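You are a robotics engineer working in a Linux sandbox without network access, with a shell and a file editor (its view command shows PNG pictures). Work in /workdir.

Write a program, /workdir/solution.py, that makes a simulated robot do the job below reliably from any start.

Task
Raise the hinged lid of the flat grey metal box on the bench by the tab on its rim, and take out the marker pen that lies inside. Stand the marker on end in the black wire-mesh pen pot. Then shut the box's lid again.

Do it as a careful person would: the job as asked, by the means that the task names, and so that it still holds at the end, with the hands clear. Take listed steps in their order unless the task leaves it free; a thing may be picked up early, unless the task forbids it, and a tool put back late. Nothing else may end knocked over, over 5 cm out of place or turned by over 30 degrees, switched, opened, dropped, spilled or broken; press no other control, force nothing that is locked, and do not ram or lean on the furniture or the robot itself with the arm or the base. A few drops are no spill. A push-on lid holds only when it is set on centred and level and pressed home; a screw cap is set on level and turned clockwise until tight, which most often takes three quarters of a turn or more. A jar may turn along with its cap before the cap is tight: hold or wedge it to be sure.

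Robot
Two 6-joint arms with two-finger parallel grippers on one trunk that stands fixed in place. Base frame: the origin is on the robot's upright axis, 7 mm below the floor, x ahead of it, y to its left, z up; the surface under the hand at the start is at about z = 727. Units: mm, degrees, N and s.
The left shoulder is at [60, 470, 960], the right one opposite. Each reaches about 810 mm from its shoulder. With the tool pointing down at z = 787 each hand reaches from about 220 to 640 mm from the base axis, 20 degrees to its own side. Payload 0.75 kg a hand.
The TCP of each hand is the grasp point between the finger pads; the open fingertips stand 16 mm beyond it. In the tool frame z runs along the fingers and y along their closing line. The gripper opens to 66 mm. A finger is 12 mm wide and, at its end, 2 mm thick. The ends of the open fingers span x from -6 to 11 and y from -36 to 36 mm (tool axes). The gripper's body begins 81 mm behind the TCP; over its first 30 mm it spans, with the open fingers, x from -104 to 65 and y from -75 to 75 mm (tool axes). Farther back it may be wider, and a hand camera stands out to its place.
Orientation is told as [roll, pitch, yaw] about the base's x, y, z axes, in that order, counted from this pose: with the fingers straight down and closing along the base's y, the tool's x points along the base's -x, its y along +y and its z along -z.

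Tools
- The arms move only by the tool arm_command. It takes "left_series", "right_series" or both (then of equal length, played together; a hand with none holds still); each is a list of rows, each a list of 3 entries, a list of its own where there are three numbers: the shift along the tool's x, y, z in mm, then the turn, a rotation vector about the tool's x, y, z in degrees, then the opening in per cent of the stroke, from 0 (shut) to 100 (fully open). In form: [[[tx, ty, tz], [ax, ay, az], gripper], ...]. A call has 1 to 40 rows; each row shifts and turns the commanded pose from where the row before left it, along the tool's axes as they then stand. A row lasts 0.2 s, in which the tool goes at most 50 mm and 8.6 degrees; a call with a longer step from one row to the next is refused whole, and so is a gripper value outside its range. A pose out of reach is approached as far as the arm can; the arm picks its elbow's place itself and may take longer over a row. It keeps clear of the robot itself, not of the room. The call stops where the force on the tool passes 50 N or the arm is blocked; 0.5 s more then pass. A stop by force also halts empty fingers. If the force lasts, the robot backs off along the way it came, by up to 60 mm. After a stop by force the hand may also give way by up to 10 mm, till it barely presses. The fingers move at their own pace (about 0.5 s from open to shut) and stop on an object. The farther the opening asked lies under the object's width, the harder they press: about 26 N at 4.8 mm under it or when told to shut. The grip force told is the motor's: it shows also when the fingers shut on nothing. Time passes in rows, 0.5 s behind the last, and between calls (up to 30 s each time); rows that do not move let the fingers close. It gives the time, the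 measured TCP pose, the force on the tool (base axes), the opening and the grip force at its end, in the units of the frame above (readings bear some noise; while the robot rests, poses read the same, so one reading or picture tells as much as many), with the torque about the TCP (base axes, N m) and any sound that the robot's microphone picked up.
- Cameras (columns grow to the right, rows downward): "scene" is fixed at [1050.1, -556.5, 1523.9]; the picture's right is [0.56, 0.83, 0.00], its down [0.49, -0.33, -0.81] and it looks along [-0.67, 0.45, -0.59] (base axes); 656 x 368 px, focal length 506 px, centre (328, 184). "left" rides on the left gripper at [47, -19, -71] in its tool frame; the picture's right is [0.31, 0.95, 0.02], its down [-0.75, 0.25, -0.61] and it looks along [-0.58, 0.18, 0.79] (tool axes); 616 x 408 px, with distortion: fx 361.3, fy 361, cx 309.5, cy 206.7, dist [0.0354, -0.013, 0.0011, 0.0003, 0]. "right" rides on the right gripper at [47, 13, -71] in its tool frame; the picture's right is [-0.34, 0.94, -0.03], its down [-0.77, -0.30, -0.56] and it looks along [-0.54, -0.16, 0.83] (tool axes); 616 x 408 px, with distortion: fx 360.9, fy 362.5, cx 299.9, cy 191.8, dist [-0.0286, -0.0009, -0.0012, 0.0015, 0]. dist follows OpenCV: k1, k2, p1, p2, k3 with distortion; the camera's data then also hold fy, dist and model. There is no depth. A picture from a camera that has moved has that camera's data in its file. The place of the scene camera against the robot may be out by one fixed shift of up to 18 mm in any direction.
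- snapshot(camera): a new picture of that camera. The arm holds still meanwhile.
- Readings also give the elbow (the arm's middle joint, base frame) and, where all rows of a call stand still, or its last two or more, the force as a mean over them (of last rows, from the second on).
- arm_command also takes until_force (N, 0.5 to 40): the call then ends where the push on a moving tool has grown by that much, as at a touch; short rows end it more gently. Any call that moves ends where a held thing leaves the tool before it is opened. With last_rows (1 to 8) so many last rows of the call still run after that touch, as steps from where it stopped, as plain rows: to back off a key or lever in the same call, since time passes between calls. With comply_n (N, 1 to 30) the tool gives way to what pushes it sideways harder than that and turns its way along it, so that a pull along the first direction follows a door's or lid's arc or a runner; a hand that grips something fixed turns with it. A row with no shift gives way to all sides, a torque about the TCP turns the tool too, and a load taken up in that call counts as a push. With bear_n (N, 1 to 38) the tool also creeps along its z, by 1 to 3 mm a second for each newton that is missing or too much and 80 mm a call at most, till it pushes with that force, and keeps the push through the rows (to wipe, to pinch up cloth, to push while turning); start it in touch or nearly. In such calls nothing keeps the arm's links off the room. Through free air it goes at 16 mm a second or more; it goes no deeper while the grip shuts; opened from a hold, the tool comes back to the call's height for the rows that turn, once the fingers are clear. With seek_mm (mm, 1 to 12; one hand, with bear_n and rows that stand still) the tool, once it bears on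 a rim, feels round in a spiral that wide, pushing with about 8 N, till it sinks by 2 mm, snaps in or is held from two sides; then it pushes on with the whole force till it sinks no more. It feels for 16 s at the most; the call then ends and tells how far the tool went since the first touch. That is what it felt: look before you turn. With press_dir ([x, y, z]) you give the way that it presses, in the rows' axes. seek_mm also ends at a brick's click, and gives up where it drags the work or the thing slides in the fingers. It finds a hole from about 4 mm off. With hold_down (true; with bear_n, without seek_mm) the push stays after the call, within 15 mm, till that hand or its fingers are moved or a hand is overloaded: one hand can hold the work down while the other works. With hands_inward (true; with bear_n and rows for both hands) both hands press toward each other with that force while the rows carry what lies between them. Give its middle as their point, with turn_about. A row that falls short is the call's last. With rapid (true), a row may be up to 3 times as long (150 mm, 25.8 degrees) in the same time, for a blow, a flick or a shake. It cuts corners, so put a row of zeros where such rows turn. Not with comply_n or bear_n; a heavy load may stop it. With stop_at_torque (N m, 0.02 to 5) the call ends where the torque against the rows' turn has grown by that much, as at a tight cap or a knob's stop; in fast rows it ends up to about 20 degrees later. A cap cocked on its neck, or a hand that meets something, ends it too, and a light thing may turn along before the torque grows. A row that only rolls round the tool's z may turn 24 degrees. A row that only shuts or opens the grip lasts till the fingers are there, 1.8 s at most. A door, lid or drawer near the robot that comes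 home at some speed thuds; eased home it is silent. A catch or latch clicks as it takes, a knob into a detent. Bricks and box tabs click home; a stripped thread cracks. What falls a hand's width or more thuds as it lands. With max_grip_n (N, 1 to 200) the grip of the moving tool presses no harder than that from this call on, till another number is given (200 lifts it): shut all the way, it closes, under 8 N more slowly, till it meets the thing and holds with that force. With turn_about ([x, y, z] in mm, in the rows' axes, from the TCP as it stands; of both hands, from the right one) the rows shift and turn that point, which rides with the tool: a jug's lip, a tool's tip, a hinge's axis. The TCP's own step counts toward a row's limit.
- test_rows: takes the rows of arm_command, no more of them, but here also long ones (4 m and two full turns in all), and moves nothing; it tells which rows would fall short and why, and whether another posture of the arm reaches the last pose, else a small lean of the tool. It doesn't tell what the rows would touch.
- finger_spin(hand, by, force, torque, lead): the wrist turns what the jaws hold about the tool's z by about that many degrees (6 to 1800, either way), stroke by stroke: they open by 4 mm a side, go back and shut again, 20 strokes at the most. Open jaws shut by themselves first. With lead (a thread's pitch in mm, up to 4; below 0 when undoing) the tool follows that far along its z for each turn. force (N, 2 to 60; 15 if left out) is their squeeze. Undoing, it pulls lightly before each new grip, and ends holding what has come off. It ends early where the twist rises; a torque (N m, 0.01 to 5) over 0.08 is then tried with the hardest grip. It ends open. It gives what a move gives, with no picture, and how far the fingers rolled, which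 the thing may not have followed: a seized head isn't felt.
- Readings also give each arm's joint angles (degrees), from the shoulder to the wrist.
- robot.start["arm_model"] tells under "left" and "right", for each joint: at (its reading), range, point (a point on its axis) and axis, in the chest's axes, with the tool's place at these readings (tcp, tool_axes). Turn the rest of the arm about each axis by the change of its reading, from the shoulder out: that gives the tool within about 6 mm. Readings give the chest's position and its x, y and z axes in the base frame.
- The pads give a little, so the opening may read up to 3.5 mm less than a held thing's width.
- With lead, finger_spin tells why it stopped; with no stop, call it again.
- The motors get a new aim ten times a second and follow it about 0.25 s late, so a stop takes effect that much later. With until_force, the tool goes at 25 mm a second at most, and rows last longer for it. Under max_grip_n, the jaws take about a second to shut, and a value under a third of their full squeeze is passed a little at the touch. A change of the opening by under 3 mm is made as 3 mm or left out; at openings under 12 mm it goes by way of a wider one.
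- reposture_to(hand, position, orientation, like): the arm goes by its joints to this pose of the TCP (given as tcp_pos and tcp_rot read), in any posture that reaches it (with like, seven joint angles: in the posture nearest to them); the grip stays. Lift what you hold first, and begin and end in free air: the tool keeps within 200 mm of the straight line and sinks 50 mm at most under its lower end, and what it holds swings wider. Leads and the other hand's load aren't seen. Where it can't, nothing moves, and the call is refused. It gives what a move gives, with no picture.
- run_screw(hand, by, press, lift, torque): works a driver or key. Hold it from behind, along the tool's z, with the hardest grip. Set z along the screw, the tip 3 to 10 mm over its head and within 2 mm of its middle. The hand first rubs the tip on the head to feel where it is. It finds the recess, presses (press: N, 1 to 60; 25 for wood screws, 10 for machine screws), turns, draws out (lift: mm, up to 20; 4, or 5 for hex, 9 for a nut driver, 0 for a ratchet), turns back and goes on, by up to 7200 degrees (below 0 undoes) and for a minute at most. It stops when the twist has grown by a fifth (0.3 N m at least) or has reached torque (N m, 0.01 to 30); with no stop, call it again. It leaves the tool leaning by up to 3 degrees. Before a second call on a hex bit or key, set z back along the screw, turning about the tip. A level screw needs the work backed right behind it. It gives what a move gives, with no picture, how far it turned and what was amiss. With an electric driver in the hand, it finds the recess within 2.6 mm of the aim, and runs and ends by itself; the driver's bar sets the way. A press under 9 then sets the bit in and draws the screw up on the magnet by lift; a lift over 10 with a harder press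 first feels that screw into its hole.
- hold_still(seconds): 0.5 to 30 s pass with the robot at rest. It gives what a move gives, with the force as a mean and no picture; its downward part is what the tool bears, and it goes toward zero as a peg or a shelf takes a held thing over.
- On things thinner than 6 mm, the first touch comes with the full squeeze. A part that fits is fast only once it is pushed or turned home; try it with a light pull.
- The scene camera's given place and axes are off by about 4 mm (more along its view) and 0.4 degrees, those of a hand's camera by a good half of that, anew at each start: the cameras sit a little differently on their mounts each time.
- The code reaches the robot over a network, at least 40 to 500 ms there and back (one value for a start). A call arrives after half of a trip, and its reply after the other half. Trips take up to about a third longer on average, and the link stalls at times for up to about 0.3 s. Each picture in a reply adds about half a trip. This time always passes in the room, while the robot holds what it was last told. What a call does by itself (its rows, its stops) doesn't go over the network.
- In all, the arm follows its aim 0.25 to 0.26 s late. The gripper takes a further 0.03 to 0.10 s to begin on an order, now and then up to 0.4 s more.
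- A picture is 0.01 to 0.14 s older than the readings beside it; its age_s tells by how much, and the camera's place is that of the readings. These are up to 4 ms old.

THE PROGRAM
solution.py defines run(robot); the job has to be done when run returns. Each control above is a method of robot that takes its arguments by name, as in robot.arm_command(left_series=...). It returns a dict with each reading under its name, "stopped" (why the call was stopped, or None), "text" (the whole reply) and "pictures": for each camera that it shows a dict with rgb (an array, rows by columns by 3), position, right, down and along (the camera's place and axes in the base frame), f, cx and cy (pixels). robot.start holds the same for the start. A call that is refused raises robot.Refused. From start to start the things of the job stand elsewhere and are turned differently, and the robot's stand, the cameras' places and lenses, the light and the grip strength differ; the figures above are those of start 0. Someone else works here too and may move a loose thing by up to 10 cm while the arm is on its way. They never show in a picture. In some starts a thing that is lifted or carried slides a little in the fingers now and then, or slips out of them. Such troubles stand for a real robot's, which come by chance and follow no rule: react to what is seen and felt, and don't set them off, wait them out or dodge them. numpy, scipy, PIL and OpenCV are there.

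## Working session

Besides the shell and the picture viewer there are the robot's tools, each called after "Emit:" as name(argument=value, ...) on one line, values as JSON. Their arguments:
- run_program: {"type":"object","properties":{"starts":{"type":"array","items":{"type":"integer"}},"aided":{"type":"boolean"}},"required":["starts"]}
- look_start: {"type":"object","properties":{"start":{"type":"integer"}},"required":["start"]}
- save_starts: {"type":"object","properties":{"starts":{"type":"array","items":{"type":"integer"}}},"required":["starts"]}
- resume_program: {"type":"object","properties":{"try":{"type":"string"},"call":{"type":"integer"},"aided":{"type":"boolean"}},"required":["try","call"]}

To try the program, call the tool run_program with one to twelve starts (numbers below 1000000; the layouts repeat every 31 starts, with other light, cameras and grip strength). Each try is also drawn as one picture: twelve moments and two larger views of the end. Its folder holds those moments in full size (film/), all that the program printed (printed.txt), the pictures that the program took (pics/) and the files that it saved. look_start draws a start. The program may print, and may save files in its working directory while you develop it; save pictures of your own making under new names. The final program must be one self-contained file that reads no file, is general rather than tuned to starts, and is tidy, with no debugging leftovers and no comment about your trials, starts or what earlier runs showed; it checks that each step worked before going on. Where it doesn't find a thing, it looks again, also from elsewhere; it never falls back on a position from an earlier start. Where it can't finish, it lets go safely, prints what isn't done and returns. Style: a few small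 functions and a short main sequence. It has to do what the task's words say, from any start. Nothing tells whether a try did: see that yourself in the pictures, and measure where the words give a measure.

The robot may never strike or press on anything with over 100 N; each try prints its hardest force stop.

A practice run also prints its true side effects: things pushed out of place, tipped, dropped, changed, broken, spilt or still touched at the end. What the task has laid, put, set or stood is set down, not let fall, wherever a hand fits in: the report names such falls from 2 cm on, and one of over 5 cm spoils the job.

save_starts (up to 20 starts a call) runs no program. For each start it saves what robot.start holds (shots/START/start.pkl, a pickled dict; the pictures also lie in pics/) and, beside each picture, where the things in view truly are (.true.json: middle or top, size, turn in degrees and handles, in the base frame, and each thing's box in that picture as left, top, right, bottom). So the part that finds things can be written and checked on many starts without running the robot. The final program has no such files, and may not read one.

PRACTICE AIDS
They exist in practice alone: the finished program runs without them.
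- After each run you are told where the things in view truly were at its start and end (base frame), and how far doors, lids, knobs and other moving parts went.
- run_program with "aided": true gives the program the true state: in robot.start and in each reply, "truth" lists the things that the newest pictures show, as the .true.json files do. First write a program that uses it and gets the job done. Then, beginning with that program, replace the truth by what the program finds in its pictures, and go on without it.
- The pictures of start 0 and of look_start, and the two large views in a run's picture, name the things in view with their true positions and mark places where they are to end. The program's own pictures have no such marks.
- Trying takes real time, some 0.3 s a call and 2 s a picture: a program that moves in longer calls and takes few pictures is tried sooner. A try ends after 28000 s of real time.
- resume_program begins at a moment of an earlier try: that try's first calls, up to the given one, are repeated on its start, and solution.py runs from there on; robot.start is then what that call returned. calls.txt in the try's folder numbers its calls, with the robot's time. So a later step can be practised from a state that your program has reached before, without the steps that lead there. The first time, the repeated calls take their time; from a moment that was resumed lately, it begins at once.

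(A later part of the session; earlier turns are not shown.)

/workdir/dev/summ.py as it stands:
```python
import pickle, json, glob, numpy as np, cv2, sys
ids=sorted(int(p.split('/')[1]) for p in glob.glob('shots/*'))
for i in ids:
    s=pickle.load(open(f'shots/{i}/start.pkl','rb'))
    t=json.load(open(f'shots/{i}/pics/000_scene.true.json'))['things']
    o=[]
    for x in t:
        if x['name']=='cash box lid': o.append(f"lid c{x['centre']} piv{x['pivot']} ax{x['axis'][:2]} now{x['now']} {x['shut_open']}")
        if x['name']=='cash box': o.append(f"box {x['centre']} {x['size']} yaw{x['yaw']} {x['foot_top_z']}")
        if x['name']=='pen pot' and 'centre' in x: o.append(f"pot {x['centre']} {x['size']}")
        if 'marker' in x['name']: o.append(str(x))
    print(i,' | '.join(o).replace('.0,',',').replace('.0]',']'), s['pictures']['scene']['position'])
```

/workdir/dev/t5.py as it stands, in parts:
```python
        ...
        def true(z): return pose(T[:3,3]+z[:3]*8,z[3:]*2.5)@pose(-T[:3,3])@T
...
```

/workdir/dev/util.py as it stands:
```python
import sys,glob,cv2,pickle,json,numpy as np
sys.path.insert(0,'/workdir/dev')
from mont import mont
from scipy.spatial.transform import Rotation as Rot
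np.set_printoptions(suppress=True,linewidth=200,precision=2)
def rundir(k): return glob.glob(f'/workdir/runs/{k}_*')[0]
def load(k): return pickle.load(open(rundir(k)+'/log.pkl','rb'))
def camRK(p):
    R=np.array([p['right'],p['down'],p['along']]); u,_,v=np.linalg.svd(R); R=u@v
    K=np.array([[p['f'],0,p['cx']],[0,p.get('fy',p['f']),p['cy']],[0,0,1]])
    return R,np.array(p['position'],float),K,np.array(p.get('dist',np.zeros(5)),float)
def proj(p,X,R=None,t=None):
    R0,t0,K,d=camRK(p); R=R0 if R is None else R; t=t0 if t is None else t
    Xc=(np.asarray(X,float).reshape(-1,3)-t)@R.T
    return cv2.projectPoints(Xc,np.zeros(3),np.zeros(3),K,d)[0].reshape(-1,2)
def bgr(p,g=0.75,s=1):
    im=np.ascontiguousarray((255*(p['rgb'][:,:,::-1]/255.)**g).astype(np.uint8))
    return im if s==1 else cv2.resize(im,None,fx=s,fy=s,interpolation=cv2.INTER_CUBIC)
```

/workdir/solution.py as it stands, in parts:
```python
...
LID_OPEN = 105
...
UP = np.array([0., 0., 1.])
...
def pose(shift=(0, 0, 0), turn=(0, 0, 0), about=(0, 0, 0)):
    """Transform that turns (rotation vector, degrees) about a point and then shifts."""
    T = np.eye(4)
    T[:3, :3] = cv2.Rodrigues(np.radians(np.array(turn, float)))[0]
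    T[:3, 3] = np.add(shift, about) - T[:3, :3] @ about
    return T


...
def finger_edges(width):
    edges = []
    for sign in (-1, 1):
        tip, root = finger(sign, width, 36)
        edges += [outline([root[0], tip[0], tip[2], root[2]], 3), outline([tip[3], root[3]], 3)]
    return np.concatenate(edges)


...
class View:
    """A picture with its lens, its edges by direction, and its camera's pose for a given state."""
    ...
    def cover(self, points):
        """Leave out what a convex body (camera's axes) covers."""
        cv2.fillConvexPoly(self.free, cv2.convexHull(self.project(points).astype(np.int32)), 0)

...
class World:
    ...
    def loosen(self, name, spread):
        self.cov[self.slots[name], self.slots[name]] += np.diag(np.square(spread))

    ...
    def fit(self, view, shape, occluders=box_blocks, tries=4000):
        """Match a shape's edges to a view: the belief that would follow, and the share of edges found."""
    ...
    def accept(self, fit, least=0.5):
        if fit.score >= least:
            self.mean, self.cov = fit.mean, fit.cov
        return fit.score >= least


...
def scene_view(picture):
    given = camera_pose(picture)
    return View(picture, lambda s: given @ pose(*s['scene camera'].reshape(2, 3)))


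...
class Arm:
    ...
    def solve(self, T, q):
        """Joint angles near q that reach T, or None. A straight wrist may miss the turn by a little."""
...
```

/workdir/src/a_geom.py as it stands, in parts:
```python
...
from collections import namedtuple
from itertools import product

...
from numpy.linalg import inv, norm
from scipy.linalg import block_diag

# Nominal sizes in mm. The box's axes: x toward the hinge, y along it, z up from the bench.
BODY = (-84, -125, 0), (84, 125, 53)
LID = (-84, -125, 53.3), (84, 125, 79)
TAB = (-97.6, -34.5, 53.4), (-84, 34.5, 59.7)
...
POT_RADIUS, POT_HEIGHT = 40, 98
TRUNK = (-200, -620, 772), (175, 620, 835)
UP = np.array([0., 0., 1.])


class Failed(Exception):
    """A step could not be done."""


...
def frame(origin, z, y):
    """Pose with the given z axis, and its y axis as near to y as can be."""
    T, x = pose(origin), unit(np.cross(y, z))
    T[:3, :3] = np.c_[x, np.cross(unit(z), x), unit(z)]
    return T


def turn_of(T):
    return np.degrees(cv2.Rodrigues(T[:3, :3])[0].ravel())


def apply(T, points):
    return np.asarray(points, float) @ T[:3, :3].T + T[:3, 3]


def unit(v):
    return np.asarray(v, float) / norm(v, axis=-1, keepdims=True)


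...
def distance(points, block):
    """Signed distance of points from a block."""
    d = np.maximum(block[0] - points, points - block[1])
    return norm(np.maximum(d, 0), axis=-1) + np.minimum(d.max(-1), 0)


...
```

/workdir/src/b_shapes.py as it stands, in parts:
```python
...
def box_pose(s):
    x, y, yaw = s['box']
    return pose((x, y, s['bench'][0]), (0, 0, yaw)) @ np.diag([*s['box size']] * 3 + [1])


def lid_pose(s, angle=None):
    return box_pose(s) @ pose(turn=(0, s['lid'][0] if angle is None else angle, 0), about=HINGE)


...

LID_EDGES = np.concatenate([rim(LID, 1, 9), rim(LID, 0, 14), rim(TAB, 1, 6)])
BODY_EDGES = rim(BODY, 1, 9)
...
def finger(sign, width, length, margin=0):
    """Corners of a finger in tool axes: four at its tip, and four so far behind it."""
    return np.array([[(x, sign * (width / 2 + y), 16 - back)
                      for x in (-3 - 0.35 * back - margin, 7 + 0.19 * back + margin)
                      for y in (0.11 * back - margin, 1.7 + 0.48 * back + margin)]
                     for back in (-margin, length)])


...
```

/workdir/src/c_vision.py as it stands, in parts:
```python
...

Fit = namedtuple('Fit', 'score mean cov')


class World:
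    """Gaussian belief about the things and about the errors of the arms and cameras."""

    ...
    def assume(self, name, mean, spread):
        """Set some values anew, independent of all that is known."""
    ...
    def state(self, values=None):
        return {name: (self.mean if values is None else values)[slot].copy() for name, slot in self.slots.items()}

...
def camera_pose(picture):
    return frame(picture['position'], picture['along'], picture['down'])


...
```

```bash
cd /workdir && python3 dev/summ.py | head -31 | cut -c1-260; cat shots/0/pics/000_scene.true.json; cat runs/006_start0/dbg.txt | cut -c1-250; cat dev/t10.py
```

```text
0 lid c[415, 23, 800] piv[503, 27, 779] ax[-0.05, 1] now-0.0 [0, 105] | box [419, 23, 753] [245, 165, 52] yaw-87.0 [727, 779] | pot [349, -207, 776] [80, 80, 98] [1050.1 -556.5 1523.9]
1 lid c[386, 14, 802] piv[473, 20, 782] ax[-0.06, 1] now-0.0 [0, 105] | box [390, 15, 755] [244, 164, 52] yaw-86.0 [729, 781] | pot [312, -215, 778] [80, 80, 98] [ 879.7  -66.8 1326.2]
2 lid c[398, 43, 785] piv[484, 56, 765] ax[-0.16, 0.99] now-0.0 [0, 105] | box [402, 43, 739] [242, 162, 51] yaw-81.0 [713, 764] | pot [302, -258, 762] [80, 80, 98] [ 740.6  388.2 1260.9]
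3 lid c[380, 5, 788] piv[464, 19, 768] ax[-0.16, 0.99] now-0.0 [0, 105] | pot [389, -196, 766] [80, 80, 98] | box [383, 6, 742] [238, 160, 51] yaw-81.0 [717, 767] [ 819.5  274.  1254.9]
4 lid c[385, 90, 806] piv[478, 90, 785] ax[0, 1] now-0.0 [0, 105] | pot [399, -97, 779] [80, 80, 98] | box [389, 90, 757] [257, 173, 54] yaw-90.0 [730, 784] [ 869.2   16.4 1380.2]
5 lid c[378, 95, 782] piv[461, 106, 763] ax[-0.14, 0.99] now-0.0 [0, 105] | pot [338, -174, 762] [80, 80, 98] | box [382, 95, 737] [234, 157, 50] yaw-82.0 [713, 762] [ 835.2  -84.4 1348.3]
6 lid c[395, -19, 787] piv[479, -18, 767] ax[-0.01, 1] now-0.0 [0, 105] | pot [376, -206, 766] [80, 80, 98] | box [398, -19, 742] [234, 157, 50] yaw-89.0 [717, 767] [ 759.3 -122.  1446.4]
7 lid c[420, 18, 801] piv[510, 17, 780] ax[0.01, 1] now-0.0 [0, 105] | pot [333, -219, 776] [80, 80, 98] | box [424, 18, 753] [250, 168, 53] yaw-91.0 [727, 780] [ 740.   -51.6 1511.7]
8 lid c[426, 60, 790] piv[512, 34, 769] ax[0.3, 0.96] now-0.0 [0, 105] | box [430, 59, 742] [249, 168, 53] yaw-107.0 [716, 769] | pot [326, -153, 765] [80, 80, 98] [ 726.6 -142.8 1492. ]
9 lid c[436, 94, 798] piv[526, 108, 776] ax[-0.15, 0.99] now-0.0 [0, 105] | pot [264, -112, 771] [80, 80, 98] | box [440, 95, 749] [254, 171, 54] yaw-81.0 [722, 776] [ 802.7  170.5 1447.1]
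10 lid c[382, 25, 804] piv[475, 31, 783] ax[-0.07, 1] now-0.0 [0, 105] | box [386, 25, 755] [260, 175, 55] yaw-86.0 [727, 782] | pot [252, -333, 776] [80, 80, 98] [ 763.5  -68.9 1503.2]
11 lid c[410, -12, 795] piv[503, -23, 773] ax[0.12, 0.99] now-0.0 [0, 105] | pot [386, -222, 766] [80, 80, 98] | box [414, -12, 745] [261, 175, 55] yaw-97.0 [717, 772] [ -91.9 -433.  1379.2]
12 lid c[409, -26, 807] piv[504, -10, 785] ax[-0.16, 0.99] now-0.0 [0, 105] | box [413, -25, 756] [268, 180, 57] yaw-81.0 [728, 784] | pot [318, -370, 777] [80, 80, 98] [ 979.4  490.7 1500.8]
13 lid c[399, 43, 799] piv[484, 25, 779] ax[0.21, 0.98] now-0.0 [0, 105] | box [403, 42, 753] [240, 161, 51] yaw-102.0 [728, 779] | pot [360, -224, 777] [80, 80, 98] [-179.4 -448.8 1317.7]
14 lid c[379, 45, 787] piv[471, 42, 765] ax[0.03, 1] now-0.0 [0, 105] | pot [403, -152, 760] [80, 80, 98] | box [383, 45, 738] [256, 172, 54] yaw-92.0 [711, 765] [ 911.9  -40.3 1312.3]
15 lid c[418, 71, 792] piv[505, 65, 771] ax[0.06, 1] now-0.0 [0, 105] | box [421, 71, 745] [245, 164, 52] yaw-94.0 [719, 771] | pot [305, -288, 768] [80, 80, 98] [ 712.1 -268.  1520.7]
16 lid c[423, -5, 788] piv[509, -25, 767] ax[0.22, 0.97] now-0.0 [0, 105] | box [427, -6, 740] [247, 166, 52] yaw-103.0 [714, 767] | pot [275, -313, 763] [80, 80, 98] [ 761.7 -551.  1292. ]
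17 lid c[354, 27, 783] piv[440, 29, 763] ax[-0.02, 1] now-0.0 [0, 105] | pot [304, -280, 760] [80, 80, 98] | box [357, 27, 737] [241, 162, 51] yaw-89.0 [711, 762] [ 837.4 -248.  1327.5]
18 lid c[453, 41, 804] piv[546, 60, 782] ax[-0.21, 0.98] now-0.0 [0, 105] | pot [346, -248, 775] [80, 80, 98] | box [457, 42, 754] [263, 177, 56] yaw-78.0 [726, 782] [ 512.   382.  1500.7]
19 lid c[400, 38, 798] piv[492, 20, 776] ax[0.19, 0.98] now-0.0 [0, 105] | box [404, 37, 748] [259, 174, 55] yaw-101.0 [721, 776] | pot [271, -273, 770] [80, 80, 98] [ 835.1 -421.1 1278.9]
20 lid c[420, 68, 787] piv[504, 60, 768] ax[0.1, 0.99] now-0.0 [0, 105] | pot [324, -206, 766] [80, 80, 98] | box [424, 68, 742] [234, 157, 50] yaw-96.0 [717, 767] [ 838.9 -500.7 1723.6]
21 lid c[431, 55, 798] piv[525, 64, 776] ax[-0.1, 1] now-0.0 [0, 105] | pot [269, -237, 769] [80, 80, 98] | box [435, 55, 748] [262, 176, 56] yaw-85.0 [720, 775] [ 792.2 -372.5 1418.9]
22 lid c[365, 145, 790] piv[448, 160, 771] ax[-0.17, 0.98] now-0.0 [0, 105] | pot [349, -157, 770] [80, 80, 98] | box [368, 146, 746] [234, 158, 50] yaw-80.0 [721, 770] [ 865.3  210.7 1289.4]
23 lid c[453, 69, 781] piv[536, 72, 761] ax[-0.04, 1] now-0.0 [0, 105] | pot [328, -233, 761] [80, 80, 98] | box [457, 69, 736] [231, 155, 49] yaw-88.0 [712, 761] [ 655.6  316.3 1457.7]
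24 lid c[431, 131, 802] piv[519, 112, 781] ax[0.21, 0.98] now-0.0 [0, 105] | pot [363, -229, 776] [80, 80, 98] | box [435, 130, 753] [252, 169, 53] yaw-102.0 [727, 780] [ 715.  -283.4 1502.5]
25 lid c[392, -24, 787] piv[483, -43, 766] ax[0.2, 0.98] now-0.0 [0, 105] | pot [244, -241, 760] [80, 80, 98] | box [396, -25, 738] [258, 173, 55] yaw-102.0 [711, 765] [ 817.4 -224.1 1368.1]
26 lid c[411, -30, 788] piv[495, -47, 767] ax[0.2, 0.98] now-0.0 [0, 105] | pot [303, -194, 765] [80, 80, 98] | box [414, -31, 742] [241, 162, 51] yaw-101.0 [716, 767] [ -65.1 -435.4 1440.9]
27 lid c[387, 11, 795] piv[480, 0, 773] ax[0.12, 0.99] now-0.0 [0, 105] | box [391, 10, 745] [260, 174, 55] yaw-97.0 [718, 773] | pot [277, -356, 767] [80, 80, 98] [ 589.9  415.6 1309. ]
28 lid c[426, -3, 798] piv[507, 21, 779] ax[-0.28, 0.96] now-0.0 [0, 105] | pot [333, -282, 777] [80, 80, 98] | box [429, -2, 753] [235, 158, 50] yaw-74.0 [728, 778] [ 656.8  280.1 1440.6]
29 lid c[417, -22, 797] piv[499, -46, 777] ax[0.28, 0.96] now-0.0 [0, 105] | pot [275, -371, 776] [80, 80, 98] | box [421, -23, 752] [236, 159, 50] yaw-106.0 [727, 777] [ 803.5 -349.7 1414.7]
30 lid c[428, 30, 809] piv[520, -3, 787] ax[0.35, 0.94] now-0.0 [0, 105] | box [432, 29, 758] [270, 182, 57] yaw-110.0 [729, 786] | pot [422, -258, 778] [80, 80, 98] [1053.8 -132.2 1755.2]
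{"time_s": 0.0, "things": [{"name": "cash box lid", "centre": [415.0, 23.0, 800.0], "moves": "turns", "axis": [-0.05, 1.0, 0.0], "pivot": [503.0, 27.0, 779.0], "now": -0.0, "shut_open": [0.0, 105.0], "box": [319, 186, 454, 279]}, {"name": "pen pot", "top": [349.0, -207.0, 731.0], "size": [55.0, 55.0], "yaw": -8.0}, {"name": "cash box", "centre": [419.0, 23.0, 753.0], "size": [245.0, 165.0, 52.0], "yaw": -87.0, "tilt": 0, "foot_top_z": [727.0, 779.0], "box": [320, 232, 451, 295]}, {"name": "pen pot", "centre": [349.0, -207.0, 776.0], "size": [80.0, 80.0, 98.0], "yaw": -8.0, "tilt": 0, "foot_top_z": [727.0, 825.0], "box": [257, 226, 299, 287]}, {"name": "orange carrying handle", "centre": [462.0, -368.0, 797.0], "moves": "turns", "axis": [0.56, -0.83, 0.0], "pivot": [447.0, -378.0, 797.0], "now": -0.0, "shut_open": [0.0, 95.0], "box": [205, 297, 248, 342]}, {"name": "craft case lid", "centre": [453.0, -374.0, 786.0], "moves": "turns", "axis": [-0.56, 0.83, 0.0], "pivot": [496.0, -345.0, 779.0], "now": -0.0, "shut_open": [0.0, 112.0], "box": [178, 284, 269, 368]}, {"name": "orange clasp", "centre": [407.0, -405.0, 770.0], "moves": "turns", "axis": [-0.56, 0.83, 0.0], "pivot": [407.0, -404.0, 784.0], "now": -0.0, "shut_open": [0.0, 80.0], "box": [194, 306, 205, 320]}, {"name": "craft case", "centre": [452.0, -375.0, 753.0], "size": [160.0, 102.0, 52.0], "yaw": -56.0, "tilt": 0, "foot_top_z": [727.0, 779.0], "box": [182, 306, 270, 368]}, {"name": "card trimming", "centre": [583.0, -278.0, 729.0], "size": [35.0, 7.0, 6.0], "yaw": 71.0, "tilt": 16, "foot_top_z": [724.0, 733.0]}, {"name": "beige film offcut", "centre": [573.0, -304.0, 727.0], "corners": [[583.0, -317.0, 727.0], [577.0, -288.0, 727.0], [564.0, -291.0, 727.0], [570.0, -320.0, 727.0]], "top_z": 727.0, "own_corners":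 [[564.0, -291.0, 727.0], [570.0, -320.0, 727.0], [583.0, -317.0, 727.0], [577.0, -288.0, 727.0]], "lies_open": 1.0}, {"name": "coral blossom sprig", "centre": [699.0, -10.0, 765.0], "size": [107.0, 71.0, 28.0], "yaw": -11.0, "tilt": 7, "foot_top_z": [744.0, 786.0], "box": [444, 308, 495, 343]}, {"name": "card trimming", "centre": [600.0, -265.0, 729.0], "size": [27.0, 14.0, 7.0], "yaw": 36.0, "tilt": 7, "foot_top_z": [724.0, 734.0]}, {"name": "piece of cardboard", "centre": [688.0, 228.0, 728.0], "size": [129.0, 309.0, 3.0], "yaw": -89.0, "tilt": 0, "foot_top_z": [727.0, 730.0], "box": [470, 241, 620, 341]}, {"name": "white blossom sprig", "centre": [719.0, 65.0, 764.0], "size": [110.0, 70.0, 32.0], "yaw": 57.0, "tilt": 23, "foot_top_z": [724.0, 805.0], "box": [477, 306, 541, 332]}, {"name": "pink film offcut", "centre": [580.0, -335.0, 727.0], "corners": [[587.0, -342.0, 727.0], [583.0, -326.0, 727.0], [573.0, -328.0, 727.0], [576.0, -344.0, 727.0]], "top_z": 727.0, "own_corners": [[573.0, -328.0, 727.0], [576.0, -344.0, 727.0], [587.0, -342.0, 727.0], [583.0, -326.0, 727.0]], "lies_open": 1.0}, {"name": "card trimming", "centre": [599.0, -302.0, 729.0], "size": [29.0, 8.0, 4.0], "yaw": -15.0, "tilt": 5, "foot_top_z": [725.0, 732.0]}]}0 FIT 1 <lambda> 0.88 bench=[722.0] 0.5s
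0 FIT 2 <lambda> 0.87 bench=[722.0] 0.4s
0 FIT 3 shut_box 0.77 bench=[722.1] box size=[1.0] lid=[0.0] box=[412.2, 27.7, 2.7] 0.7s
1 3.9 right 8 p [343.7, -395.5, 1147.2] q [14, -20, 95, 1, 90, 14] F [13, 3, 9] w 65.9 0.1
[ 60.2  26.7  51.3 -21.4 107.2 -51.5]
2 8.5 left 20 p [348.9, 104.4, 1077.7] q [60, 27, 51, -21, 107, -52] F [-9, 18, -10] w 65.9 0.1
   T lid -0.0 [503.0, 27.0, 779.0]
3 FIT 4 shut_box 0.95 bench=[719.4] box size=[0.994] lid=[-0.0] box=[413.4, 19.7, 2.9] 0.7s
[53.7 18.9 87.   9.9 69.1 12.4]
4 13.3 left 17 p [309.6, 68.5, 948.5] q [54, 19, 86, 12, 67, 15] F [11, -17, 1] w 65.9 0.0
   T lid -0.0 [503.0, 27.0, 779.0]
5 FIT 5 shut_box 0.77 bench=[728.6] box size=[0.988] lid=[-0.0] box=[409.8, 23.3, 3.1] 0.6s
[ 61.2  21.9 127.9  -2.2 -29.8  78.5]
6 18.1 left 17 p [303.2, 38.5, 867.2] q [61, 22, 128, 1, -33, 80] F [2, -3, 7] w 65.9 0.1
   T lid -0.0 [503.0, 27.0, 779.0]
7 FIT 6 shut_box 0.81 bench=[728.3] box size=[0.986] lid=[0.0] box=[410.9, 25.2, 2.9] 0.6s
8 20.4 left 5 p [304.8, 35.9, 797.1] q [60, 35, 126, -2, -44, 82] F [-7, 8, 9] w 45.1 0.0
9 21.2 left 1 p [306.5, 37.1, 794.4] q [60, 36, 126, -1, -45, 82] F [-5, 8, 9] w 45.1 0.0
   T lid -0.0 [503.0, 27.0, 779.0]
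10 FIT 7 shut_box 0.47 bench=[728.1] box size=[0.982] lid=[0.0] box=[412.1, 23.3, 2.9] 0.6s
11 23.3 left 4 p [325.0, 36.9, 796.0] q [57, 36, 124, -5, -43, 84] F [-8, 10, 7] w 45.1 0.0
   T lid -0.0 [503.0, 27.0, 779.0]
12 FIT 8 shut_box 0.48 bench=[727.2] box size=[0.982] lid=[-0.0] box=[412.1, 23.4, 2.9] 0.6s
   T lid -0.0 [503.0, 27.0, 779.0]
14 25.6 left 2 p [325.8, 35.7, 797.0] q [57, 36, 123, -6, -43, 84] F [-7, 8, 7] w 25.4 8.0
15 27.2 left 11 p [325.5, 39.7, 810.6] q [57, 33, 124, -6, -40, 90] F [-3, 4, -2] w 22.4 3.8 NOTE ['stopped in row 4 (left hand): the held thing left the tool; the commanded pose is now the measured one'] stopped in row 4 (left hand): the held thing 
miss [  5.4   3.1 -46.9]
   T lid 4.0 [503.0, 27.0, 779.0]
17 28.6 left 2 p [325.7, 39.7, 810.7] q [57, 33, 124, -6, -40, 90] F [1, -1, 1] w 50.2 0.0 NOTE ['heard: thud'] None
   T lid -0.0 [503.0, 27.0, 779.0]
19 29.8 left 2 p [325.8, 39.8, 810.7] q [57, 33, 124, -6, -40, 90] F [1, 1, 3] w 24.8 1.5
20 33.6 left 16 p [371.8, 36.0, 917.7] q [50, 19, 118, -33, -22, 156] F [-3, 1, -9] w 24.6 0.8
miss [ 0.3  0.1 -2.9]
   T lid 40.7 [506.0, 24.0, 779.0]
   T {'name': 'marker pen', 'centre': [421.0, 18.0, 740.0], 'size': [135.0, 20.0, 18.0], 'yaw': -86.0, 'tilt': 0, 'foot_top_z': [731.0, 749.0]}
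Traceback (most recent call last):
  File "solution.py", line 533, in run
    try: _run(rec)
         ~~~~^^^^^
  File "solution.py", line 481, in run
    L.drive(L.trace([tab_hold(w.state(), x) for x in np.linspace(a0, a, 7)[1:]]), 10); a0 = a
    ~~~~~~~^^^^^^^^^^^^^^^^^^^^^^^^^^^^^^^^^^^^^^^^^^^^^^^^^^^^^^^^^^^^^^^^^^^^^^^^^^
  File "solution.py", line 373, in drive
    for goal in path:
                ^^^^
TypeError: 'NoneType' object is not iterable

from util import *
from kin import read_pose, apply, inv, pose
from scipy.optimize import least_squares
def S(i): return pickle.load(open(f'/workdir/shots/{i}/start.pkl','rb'))
s=S(37); p=s['pictures']['scene']; T=read_pose(s,'right')
# rectify onto the tool's x-z plane
xs=np.arange(-140,110,.3); zs=np.arange(-200,50,.3); X,Z=np.meshgrid(xs,zs)
def rect(s,side,ax):
    p=s['pictures']['scene']; T=read_pose(s,side)
    P=np.stack([X,0*X,Z] if ax=='x' else [0*X,X,Z],-1).reshape(-1,3)
    R,t,K,d=camRK(p); c=(apply(T,P)-t)@R.T@K.T; m=(c[:,:2]/c[:,2:]).reshape(*X.shape,2).astype(np.float32)
    im=cv2.remap(bgr(p,.5),m,None,cv2.INTER_CUBIC)
    for x in range(-140,110,20): cv2.line(im,(int((x+140)/.3),0),(int((x+140)/.3),2000),(0,200,200)); cv2.putText(im,str(x),(int((x+140)/.3)+2,820),0,.45,(0,0,255))
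    for z in range(-200,50,20): cv2.line(im,(0,int((z+200)/.3)),(2000,int((z+200)/.3)),(0,200,200)); cv2.putText(im,str(z),(0,int((z+200)/.3)-2),0,.45,(0,0,255))
    print(apply(inv(T),t),apply(inv(T),s['pictures'][side]['position']))
    return im
cv2.imwrite('/workdir/view/a.png',mont([rect(S(37),'right','x'),rect(S(22),'left','y')],2))
```

View /workdir/start0/pics/000_scene.png

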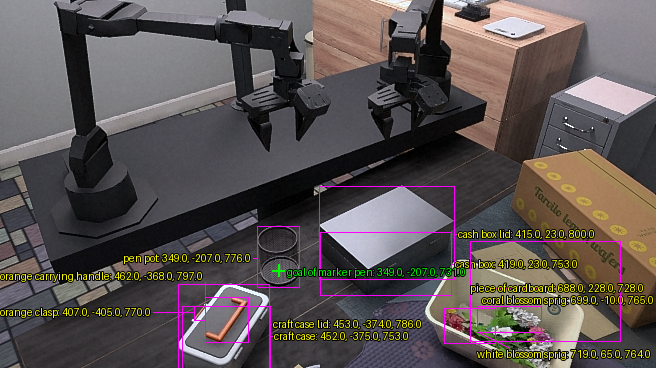

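```bash
cd /workdir && cat > src/d_arm.py <<'EOF'
# ---------------------------------------------------------------- moving

class Arm:
    """One arm. Poses and angles are true ones: the joint errors in the belief are allowed for."""
    JOINTS = [0, 1, 3, 4, 5, 6]
    HOME = np.array([15., -20, 95, 0, 90, 15])
    PLAY = np.array([[-0.15, -1.1, -0.5, -0.2, -0.25, -0.25], [0.15, 0.6, 0.45, 0.2, 0.25, 0.25]])
    STROKE = 66
    BALLS = [*product((-10, 10), (-62, -31, 0, 31, 62), [-92], [24]), (-82, 0, -122, 40), (-40, 0, -122, 26),
             (0, 0, -125, 40), (0, 0, -165, 45), (0, 0, -200, 50)]

    def __init__(self, robot, world, side):
        self.robot, self.world, self.side = robot, world, side
        model = robot.start['arm_model'][side]
        self.zero, limits, axes, points = (np.array(model[key])[self.JOINTS]
                                           for key in ('at', 'range', 'axis', 'point'))
        self.limits = limits.T + [[7], [-7]]
        self.twists = np.zeros((6, 4, 4))
        self.twists[:, :3, :3] = np.cross(np.eye(3), unit(axes)[:, None])
        self.twists[:, :3, 3] = np.cross(points + robot.start['chest position'], unit(axes))
        self.rest = frame(robot.start[side + '_tcp_pos'], model['tool_axes'][2], model['tool_axes'][1])
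        self.mount = inv(self.rest) @ camera_pose(robot.start['pictures'][side])
        self.command, self.opening, self.load = self.rest, self.STROKE, []
        self.note(robot.start)
        world.assume(side + ' joints', 0, [1, 1, 1, 2, 2, 2.5])
        world.assume(side + ' sag', 0, [0, 0.4, 0.5, 0.6, 0.6, 0])
        world.assume(side + ' camera', 0, [2] * 3 + [0.3] * 3)

    def note(self, reply):
        self.joints = np.array(reply[self.side + '_joint angles'])[self.JOINTS]
        self.width = reply[self.side + '_grip_width']

    def forward(self, q):
        a = np.radians(q - self.zero)[:, None, None]
        return reduce(np.matmul, np.eye(4) + np.sin(a) * self.twists
                      + (1 - np.cos(a)) * self.twists @ self.twists) @ self.rest

    def jacobian(self, q):
        """Shift and turn of the tool for a degree of each joint."""
        T = self.forward(q)
        return np.array([change(T, self.forward(q + e / 10)) for e in np.eye(6)]).T * 10

    def error(self, q, s):
        """By how much the links stand off the motors' angles."""
        return s[self.side + ' joints'] - s[self.side + ' sag'] * self.jacobian(q)[2] / 9

    def angles(self):
        return self.joints + self.error(self.joints, self.world.state())

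    def tool(self):
        return self.forward(self.angles())

    def clearance(self, s, opening=None):
        """A function of the tool's pose: the room that each part of the hand has to spare."""
        balls = [*self.BALLS, *self.load, (*apply(self.mount, (0, 0, -8)), 18)]
        for sign, back in product((-1, 1), (0, 15, 30, 50, 70)):
            balls += [(*corner, 1 + 0.08 * back) for corner in finger(sign, opening or self.opening, back)[1]]
        balls, room = np.array(balls), free_room(s)
        return lambda T: room(apply(T, balls[:, :3])) - balls[:, 3]

    def plan(self, wish, seeds, s=None, opening=None):
        """Joint angles near a seed that bring the terms of wish(tool pose) to zero and keep the hand clear."""
        spare = self.clearance(s or self.world.state(), opening)

        def terms(q, seed):
            T = self.forward(q)
            return np.r_[wish(T), 0.5 * np.minimum(spare(T), 0), 0.02 * (q - seed)]

        results = [least_squares(terms, np.clip(seed, *self.limits), bounds=self.limits, args=[seed],
                                 ftol=1e-4, max_nfev=60) for seed in seeds]
        best = min(results, key=lambda result: result.cost)
        return Plan(best.cost, best.x)
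EOF
python3 - <<'EOF'
import re
p='/workdir/src/a_geom.py'; t=open(p).read()
t=t.replace("from itertools import product","from functools import reduce\nfrom itertools import product").replace("from scipy.linalg import block_diag","from scipy.linalg import block_diag\nfrom scipy.optimize import least_squares")
t=t.replace('''def apply(T, points):''','''def change(A, B):
    """Shift and turn (base axes) that lead from one pose to another."""
    return np.r_[B[:3, 3] - A[:3, 3], turn_of(B[:3, :3] @ A[:3, :3].T)]


def apply(T, points):''')
t=t.replace('''class Failed''','''Fit = namedtuple('Fit', 'score mean cov')
Plan = namedtuple('Plan', 'cost angles')


class Failed''').replace("UP = np.array([0., 0., 1.])\n\n\n","UP = np.array([0., 0., 1.])\n\n")
open(p,'w').write(t)
p='/workdir/src/c_vision.py'; t=open(p).read()
t=t.replace("Fit = namedtuple('Fit', 'score mean cov')\n\n\n","")
open(p,'w').write(t)
p='/workdir/src/b_shapes.py'; t=open(p).read()
t=t.replace('''LID_EDGES =''','''def free_room(s):
    """A function that tells how far points are from the bench, the trunk, the box and the pot's wall."""
    body, lid, bench = inv(box_pose(s)), inv(lid_pose(s)), s['bench'][0]

    def room(points):
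        height = points[:, 2] - bench
        pot = np.hypot(norm(points[:, :2] - s['pot'], axis=1) - POT_RADIUS + 1, np.maximum(height - POT_HEIGHT, 0))
        return np.min([height, distance(points, TRUNK), distance(apply(body, points), BODY),
                       distance(apply(lid, points), LID), pot - 2], axis=0)

    return room


LID_EDGES =''',1)
open(p,'w').write(t)
EOF
cat > dev/lay.py <<'EOF'
import sys,pickle,json,glob,time,numpy as np
np.set_printoptions(suppress=True,linewidth=220,precision=2)
def lib(pattern='/workdir/src/[a-z]_*.py'):
    g={}
    exec(compile(''.join(open(f).read() for f in sorted(glob.glob(pattern))),'lib','exec'),g); return g
class Rob:
    def __init__(s,i): s.start=pickle.load(open(f'/workdir/shots/{i}/start.pkl','rb'))
def truth(i):
    s={}
    for cam in ('scene','left','right'):
      for x in json.load(open(f'/workdir/shots/{i}/pics/000_{cam}.true.json'))['things']:
        if x['name']=='cash box': s.update({'box':np.array([*x['centre'][:2],x['yaw']+90]),'bench':np.array(x['foot_top_z'][:1]),'box size':np.array([x['size'][0]/250])})
        if x['name']=='pen pot' and 'centre' in x: s['pot']=np.array(x['centre'][:2])
    s['lid']=np.array([0.]); return s
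EOF
cat > dev/t11.py <<'EOF'
from lay import *
globals().update(lib())
def at_tab(s, gap=3):
    lid=inv(lid_pose(s)); middle=apply(lid_pose(s),(-90,TAB[1][1]-10,56.5))
    def wish(T):
        M=lid@T; tip=apply(M,(-3,0,16)); _,y,z=unit(M[:3,:3].T)
        return [5*(tip[0]-TAB[1][0]+gap),2*(tip[1]-TAB[1][1]+20),3*(middle-T[:3,3])@T[:3,1],60*y[0],15*min(z[0]-.65,0),6*y[1]]
    return wish
for i in map(int,sys.argv[1].split(',')) if len(sys.argv)>1 else range(31):
    w=World(); L=Arm(Rob(i),w,'left'); s=truth(i); t0=time.time()
    q=np.array([57,36,124,-5,-43,84.]); Q=[];C=[];Z=[]
    for a in np.linspace(0,105,22):
        s['lid'][0]=a
        c,q=L.plan(at_tab(s),[q],s,32); Q.append(q); T=L.forward(q); M=inv(lid_pose(s))@T; _,y,z=unit(M[:3,:3].T)
        C.append(L.clearance(s,32)(T).min()); Z.append([z[0],y[0],np.degrees(np.arcsin(y[1])),c])
        if len(sys.argv)>1: print(a,q.round(),np.array(Z[-1]),C[-1].round(1))
    Q=np.array(Q);Z=np.array(Z)
    print(i,Q[0].round(),Q[-1].round(),'step',np.abs(np.diff(Q,axis=0)).max().round(),'clr %.1f'%min(C),'zr %.2f yr %.2f tilt %.0f cost %.1f'%(Z[:,0].min(),*np.abs(Z[:,1:]).max(0)),'%.1fs'%(time.time()-t0))
EOF
cd dev && python3 t11.py 0 && python3 t11.py
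```

```text
0.0 [ 61.  39. 124.   9. -50.  72.] [ 0.5  -0.   28.45  6.7 ] -0.6
5.0 [ 63.  38. 125.  14. -51.  76.] [ 0.57 -0.   23.55  3.57] -0.4
10.0 [ 63.  37. 126.  15. -55.  84.] [ 0.62 -0.   15.44  1.43] -0.3
15.0 [ 64.  37. 126.  17. -59.  93.] [ 0.64 -0.    6.14  0.23] -0.1
20.0 [ 64.  34. 126.  19. -58.  99.] [0.67 0.   0.1  0.01] 2.0
25.0 [ 63.  30. 126.  19. -51. 101.] [ 0.68  0.   -0.33  0.02] 2.0
30.0 [ 61.  26. 125.  19. -42. 103.] [ 0.69  0.   -0.38  0.02] 2.0
35.0 [ 59.  22. 124.  19. -34. 105.] [ 0.7   0.   -0.39  0.02] 2.0
40.0 [ 57.  20. 121.  19. -24. 107.] [ 0.72  0.   -0.4   0.02] 2.0
45.0 [ 55.  18. 118.  19. -15. 109.] [ 0.73  0.   -0.41  0.02] 2.0
50.0 [ 53.  17. 113.  20.  -6. 110.] [ 0.75  0.   -0.42  0.02] 2.0
55.0 [ 51.  17. 109.  21.   3. 111.] [ 0.76  0.   -0.43  0.02] 2.0
60.0 [ 49.  18. 103.  23.  12. 111.] [ 0.78  0.   -0.44  0.03] 2.0
65.0 [ 46.  19.  97.  25.  21. 111.] [ 0.79  0.   -0.46  0.03] 2.0
70.0 [ 43.  22.  91.  27.  29. 110.] [ 0.79  0.   -0.47  0.03] 2.0
75.0 [ 41.  24.  85.  31.  37. 110.] [ 0.78  0.   -0.48  0.03] 2.0
80.0 [ 38.  28.  79.  35.  44. 109.] [ 0.77  0.   -0.49  0.03] 2.0
85.0 [ 35.  32.  73.  39.  50. 108.] [ 0.74  0.   -0.49  0.03] 2.0
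90.0 [ 32.  36.  67.  44.  56. 107.] [ 0.7   0.   -0.5   0.02] 2.0
95.0 [ 30.  40.  61.  50.  61. 107.] [ 0.65  0.   -0.51  0.02] 2.0
100.0 [ 28.  46.  51.  50.  67. 113.] [ 0.65  0.   -0.74  0.05] 2.0
105.0 [ 27.  54.  38.  50.  74. 120.] [ 0.64  0.   -1.25  0.08] 2.0
0 [ 61.  39. 124.   9. -50.  72.] [ 27.  54.  38.  50.  74. 120.] step 13.0 clr -0.6 zr 0.50 yr 0.00 tilt 28 cost 6.7 0.4s
0 [ 61.  39. 124.   9. -50.  72.] [ 27.  54.  38.  50.  74. 120.] step 13.0 clr -0.6 zr 0.50 yr 0.00 tilt 28 cost 6.7 0.4s
1 [ 67.  36. 124.  22. -41.  63.] [ 29.  45.  54.  52.  68. 116.] step 11.0 clr -0.8 zr 0.49 yr 0.00 tilt 35 cost 9.3 0.3s
2 [ 67.  37. 123.  30. -37.  56.] [ 25.  41.  66.  54.  62. 110.] step 10.0 clr -0.7 zr 0.48 yr 0.00 tilt 41 cost 11.5 0.4s
3 [ 72.  37. 115.  48. -29.  39.] [ 30.  41.  66.  54.  59. 113.] step 16.0 clr -1.1 zr 0.47 yr 0.00 tilt 45 cost 14.0 0.3s
4 [ 59.  33. 141.   3. -55.  71.] [ 22.  42.  57.  52.  76. 108.] step 11.0 clr -0.7 zr 0.50 yr 0.00 tilt 33 cost 8.1 0.4s
5 [ 66.  31. 133.  29. -35.  53.] [ 21.  34.  80.  57.  62. 100.] step 14.0 clr -1.0 zr 0.47 yr 0.00 tilt 48 cost 14.0 0.4s
6 [ 66.  41. 116.  19. -36.  61.] [ 32.  56.  37.  50.  71. 121.] step 13.0 clr -0.7 zr 0.49 yr 0.00 tilt 37 cost 9.5 0.4s
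7 [ 58.  44. 125.   0. -62.  79.] [ 28.  63.  20.  49.  80. 127.] step 16.0 clr -0.5 zr 0.53 yr 0.00 tilt 20 cost 3.9 0.4s
8 [ 42.  45. 131. -24. -69.  78.] [ 28.  63.  21.  47.  78. 126.] step 17.0 clr -0.6 zr 0.58 yr 0.00 tilt 22 cost 3.0 0.6s
9 [ 57.  37. 133.  12. -55.  71.] [ 18.  45.  55.  52.  72. 112.] step 10.0 clr -0.6 zr 0.52 yr 0.00 tilt 30 cost 6.8 0.4s
10 [ 70.  34. 125.  31. -38.  54.] [ 28.  45.  53.  51.  70. 116.] step 13.0 clr -0.8 zr 0.51 yr 0.00 tilt 40 cost 10.1 0.3s
11 [ 59.  46. 122.  -3. -63.  80.] [ 32.  63.  20.  45.  70. 135.] step 16.0 clr -0.5 zr 0.56 yr 0.00 tilt 19 cost 3.0 0.5s
12 [ 71.  41. 112.  38. -37.  52.] [ 30.  54.  33.  47.  70. 130.] step 13.0 clr -0.7 zr 0.51 yr 0.00 tilt 34 cost 8.6 0.3s
13 [ 53.  42. 133.  -9. -67.  76.] [ 29.  63.  21.  50.  85. 122.] step 14.0 clr -0.6 zr 0.62 yr 0.00 tilt 23 cost 3.1 0.6s
14 [ 62.  35. 132.   5. -43.  68.] [ 27.  49.  49.  52.  75. 112.] step 10.0 clr -0.6 zr 0.47 yr 0.00 tilt 39 cost 11.0 0.4s
15 [ 51.  44. 134.  -7. -70.  78.] [ 24.  57.  33.  51.  83. 115.] step 13.0 clr -0.5 zr 0.56 yr 0.00 tilt 21 cost 3.4 0.5s
16 [ 54.  47. 121.  -9. -61.  78.] [ 33.  63.  23.  44.  66. 135.] step 13.0 clr -0.6 zr 0.55 yr 0.00 tilt 26 cost 4.7 0.5s
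17 [ 64.  34. 128.  -0. -36.  76.] [ 30.  42.  64.  52.  66. 110.] step 16.0 clr -8.5 zr 0.34 yr 0.02 tilt 39 cost 29.8 0.4s
18 [ 60.  44. 122.  13. -60.  78.] [ 22.  52.  39.  49.  72. 124.] step 12.0 clr -0.8 zr 0.48 yr 0.00 tilt 20 cost 5.4 0.4s
19 [ 53.  44. 132. -12. -70.  79.] [ 28.  63.  19.  49.  82. 126.] step 16.0 clr -0.5 zr 0.58 yr 0.00 tilt 19 cost 2.8 0.5s
20 [ 52.  44. 132.  -3. -68.  75.] [ 24.  60.  30.  51.  84. 115.] step 14.0 clr -0.6 zr 0.62 yr 0.00 tilt 24 cost 3.3 0.6s
21 [ 55.  45. 129.  -1. -68.  82.] [ 23.  54.  37.  50.  77. 119.] step 14.0 clr -0.8 zr 0.47 yr 0.00 tilt 21 cost 5.7 0.4s
22 [ 58.  29. 146.   5. -48.  73.] [ 19.  28.  81.  42.  68. 109.] step 16.0 clr -5.1 zr 0.36 yr 0.01 tilt 40 cost 20.4 0.4s
23 [ 54.  46. 126.   7. -63.  73.] [ 22.  59.  33.  51.  78. 116.] step 14.0 clr -0.6 zr 0.62 yr 0.00 tilt 24 cost 3.4 0.5s
24 [ 34.  43. 141. -26. -76.  74.] [ 19.  63.  19.  51.  93. 118.] step 20.0 clr -0.6 zr 0.63 yr 0.00 tilt 22 cost 3.0 0.6s
25 [ 59.  47. 121.  -8. -63.  81.] [ 35.  63.  21.  45.  68. 134.] step 16.0 clr -0.5 zr 0.56 yr 0.00 tilt 21 cost 3.2 0.5s
26 [ 60.  47. 118.  -0. -57.  75.] [ 36.  63.  23.  44.  64. 135.] step 14.0 clr -0.6 zr 0.55 yr 0.00 tilt 23 cost 3.8 0.4s
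27 [ 56.  45. 128. -13. -68.  84.] [ 30.  63.  19.  49.  81. 126.] step 21.0 clr -0.7 zr 0.46 yr 0.00 tilt 18 cost 6.0 0.5s
28 [ 70.  42. 108.  52. -38.  42.] [ 28.  43.  60.  52.  57. 120.] step 13.0 clr -0.6 zr 0.53 yr 0.00 tilt 36 cost 8.9 0.4s
29 [ 54.  45. 119. -12. -56.  78.] [ 36.  63.  22.  42.  63. 138.] step 13.0 clr -0.6 zr 0.53 yr 0.00 tilt 30 cost 6.1 0.5s
30 [ 43.  43. 129. -27. -68.  81.] [ 32.  63.  16.  41.  68. 140.] step 16.0 clr -0.5 zr 0.50 yr 0.00 tilt 36 cost 8.7 0.6s
```

```bash
cd /workdir && cat >> src/d_arm.py <<'EOF'

    def travel(self, goal, pace=40):
        """Go to some joint angles through free air, raising the shoulder on the way as far as it takes."""
        spare, start = self.clearance(self.world.state()), self.angles()
        share = np.linspace(0, 1, 25)[:, None]
        arch = np.minimum(1, 4 * np.minimum(share, 1 - share))
        paths = [(start + share * (goal - start) + arch * [0, -lift, 0, 0, 0, 0]).clip(*self.limits)
                 for lift in (0, 8, 16, 24, 32)]
        ends = min(spare(self.forward(q)).min() for q in (start, goal))
        self.drive(max(paths, key=lambda path: min(25, ends, *(spare(self.forward(q)).min() for q in path)))[6::6], pace)

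    def slide(self, T, pace=20, within=np.inf):
        """Go straight to a pose, and correct until the tool is within so many mm of it."""
        for _ in range(4):
            path = [self.angles()]
            for step in between(self.tool(), T):
                path.append(self.plan(lambda now: 3 * change(now, step), path[-1:]).angles)
            self.drive(path[1:], pace)
            if norm(change(self.tool(), T)[:3]) < within:
                return

    def drive(self, path, pace):
        """Go through joint angles at pace mm a row, leading each joint by its play against friction."""
        s, q, rows = self.world.state(), self.joints, []
        J = self.jacobian(q)
        lead = np.linalg.solve(J.T @ J + 0.01 * np.eye(6), J.T @ change(self.forward(q), self.command))
        lead = lead.clip(*(self.PLAY + [[-0.6], [0.6]]))
        for goal in path:
            goal = goal - self.error(goal, s)
            speeds = np.array([self.jacobian(p) @ (goal - q) for p in (q, goal)]).reshape(2, 2, 3)
            count = int(max(np.abs(goal - q).max() / 6, (norm(speeds, axis=2) / [pace, 6]).max())) + 1
            for step in [(goal - q) / count] * count:
                q = q + step
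                lead = (lead + 4 * step).clip(np.minimum(self.PLAY[0], lead), np.maximum(self.PLAY[1], lead))
                rows += self.rows_to(self.forward(q + lead))
        self.send(rows)

    def rows_to(self, T):
        step, self.command = inv(self.command) @ T, T
        shift, turn = step[:3, 3], turn_of(step)
        n = int(max(norm(shift) / 49, norm(turn) / 8.4)) + 1
        return [[apply(pose(turn=-turn * k / n), shift / n).tolist(), (turn / n).tolist(),
                 100 * self.opening / self.STROKE] for k in range(n)]

    def send(self, rows, **options):
        for first in range(0, len(rows), 40):
            reply = self.robot.arm_command(**{self.side + '_series': rows[first:first + 40]}, **options)
            self.note(reply)
            if reply['stopped'] or 'out of reach' in reply['text']:
                self.command = self.forward(self.joints)
                raise Failed(reply['stopped'] or 'a pose was out of reach')

    def grip(self, opening, **options):
        self.opening = opening
        self.send(self.rows_to(self.command) * 3, **options)

    def view(self):
        """What the hand's camera shows now, less the fingers."""
        q = self.joints

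        def mount(s):
            return self.mount @ pose(*s[self.side + ' camera'].reshape(2, 3))

        def tool(s):
            return self.forward(q + self.error(q, s)) @ pose(*s['wobble'].reshape(2, 3))

        view = View(self.robot.snapshot(camera=self.side)['pictures'][self.side], lambda s: tool(s) @ mount(s))
        for sign in (-1, 1):
            view.cover(apply(inv(mount(self.world.state())), finger(sign, self.width, 60, 1).reshape(-1, 3)))
        return view

    def look(self, target, offset):
        """Aim the hand's camera at a target from about that offset, and take a picture."""
        def wish(T):
            camera = T @ self.mount
            return np.r_[60 * (unit(apply(inv(camera), target)) - (0, -0.1, 1)),
                         0.05 * (camera[:3, 3] - target - offset)]

        self.travel(self.plan(wish, [self.HOME]).angles)
        return self.view()

    def calibrate_camera(self):
        """Find where the camera sits from the look of the open fingers."""
        edges = finger_edges(self.width)
        view = View(self.robot.start['pictures'][self.side],
                    lambda s: self.mount @ pose(*s[self.side + ' camera'].reshape(2, 3)))
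        self.world.accept(self.world.fit(view, lambda s: edges, lambda s: []), 0.4)


def between(A, B):
    """Poses along the straight way from A to B."""
    shift, turn = change(A, B).reshape(2, 3)
    n = int(max(norm(shift) / 15, norm(turn) / 5)) + 1
    return [pose(shift * k / n, turn * k / n, A[:3, 3]) @ A for k in range(1, n + 1)]


EOF
cat > dev/exp2.py <<'EOF'
CAGE = 32
SIDEWAYS = [np.array([57, 40, 124, -5, -55, 80.]), np.array([68, 35, 120, 40, -30, 45.])]

def at_tab(s, gap):
    lid, middle = inv(lid_pose(s)), apply(lid_pose(s), (-90, TAB[1][1] - 10, 56.5))
    def wish(T):
        tip, (_, y, z) = apply(lid @ T, (-3, 0, 16)), unit((lid @ T)[:3, :3].T)
        return [5 * (tip[0] - TAB[1][0] + gap), 2 * (tip[1] - TAB[1][1] + 20), 3 * (middle - T[:3, 3]) @ T[:3, 1],
                60 * y[0], 15 * min(z[0] - 0.65, 0), 6 * y[1]]
    return wish

def lid_arc(arm):
    s, seeds, path = arm.world.state(), SIDEWAYS, []
    for s['lid'][0] in np.linspace(0, LID_OPEN, 22):
        path.append(arm.plan(at_tab(s, 3), seeds, s, CAGE).angles); seeds = path[-1:]
    return path

def off_tab(arm, T, out, up=0):
    return pose(up * UP - out * unit(lid_pose(arm.world.state())[:3, 0])) @ T

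def swing(L, way):
    w = L.world; shape = shut_box if way > 0 else open_box
    L.opening = 48
    q = lid_arc(L)[::way][0]
    T = off_tab(L, L.forward(q), 20, 70 if way > 0 else 30)
    L.travel(L.plan(lambda now: change(now, T), [q]).angles)
    w.accept(w.fit(L.view(), shape))
    L.slide(off_tab(L, L.forward(lid_arc(L)[::way][0]), 17), within=2); w.accept(w.fit(L.view(), shape))
    arc = lid_arc(L)[::way]
    L.slide(L.forward(arc[0]), 5, within=1.5); w.fit(L.view(), shape)
    L.grip(CAGE)
    L.drive(arc[1:8], 12); L.view()
    L.drive(arc[8:15], 12); L.view()
    L.drive(arc[15:-2], 12); L.drive(arc[-2:], 4)
    w.assume('lid', 105 * (way > 0), [0.3])
    L.grip(48); L.view()
    L.slide(off_tab(L, L.tool(), 17), 10)
    L.slide(off_tab(L, L.tool(), 3, 70 if way < 0 else 30))
    w.loosen('box', [2, 2, .5])

def run(robot):
    w = World()
    w.assume('wobble', 0, [0.5] * 3 + [0.1] * 3)
    L, R = Arm(robot, w, 'left'), Arm(robot, w, 'right')
    w.assume('scene camera', 0, [10] * 3 + [0.5] * 3)
    w.assume('bench', 722, [12]); w.assume('box size', 1, [0.06]); w.assume('lid', 0, [0.01]); w.assume('box', (410, 0, 0), [80, 130, 15])
    w.assume('pot', [t for t in robot.start['truth'] if t['name'] == 'pen pot' and 'centre' in t][0]['centre'][:2], [1, 1])
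    L.calibrate_camera(); R.calibrate_camera()
    w.accept(w.fit(scene_view(robot.start['pictures']['scene']), shut_box, tries=20000), .4)
    R.travel(R.HOME)
    at = lambda *p: apply(box_pose(w.state()), p)
    w.accept(w.fit(L.look(at(0, 0, 79), (-90, 110, 350)), shut_box))
    w.accept(w.fit(L.look(at(-40, 0, 79), (-130, 130, 200)), shut_box))
    swing(L, 1)
    w.accept(w.fit(L.look(at(30, 0, 80), (-200, 150, 300)), open_box))
    L.travel(L.HOME)
    w.accept(w.fit(scene_view(robot.snapshot(camera='scene')['pictures']['scene']), open_box))
    w.accept(w.fit(R.look(at(20, 0, 50), (-140, -100, 320)), open_box))
    w.accept(w.fit(R.look(at(0, 0, 10), (-40, -120, 220)), open_box))
    for off in [(0, 0, 330), (-110, -60, 200), (20, -110, 160)]:
        R.look(np.r_[w.state()['pot'], w.state()['bench'] + 50], off)
    R.travel(R.HOME)
    w.accept(w.fit(L.look(at(60, 0, 140), (-200, 150, 230)), open_box))
    swing(L, -1)
    w.accept(w.fit(L.look(at(0, 0, 79), (-90, 110, 350)), shut_box))


EOF
cat src/[a-d]_*.py dev/exp2.py dev/wrap.py > solution.py; python3 -c "import solution"
```

```text
(no output)
```

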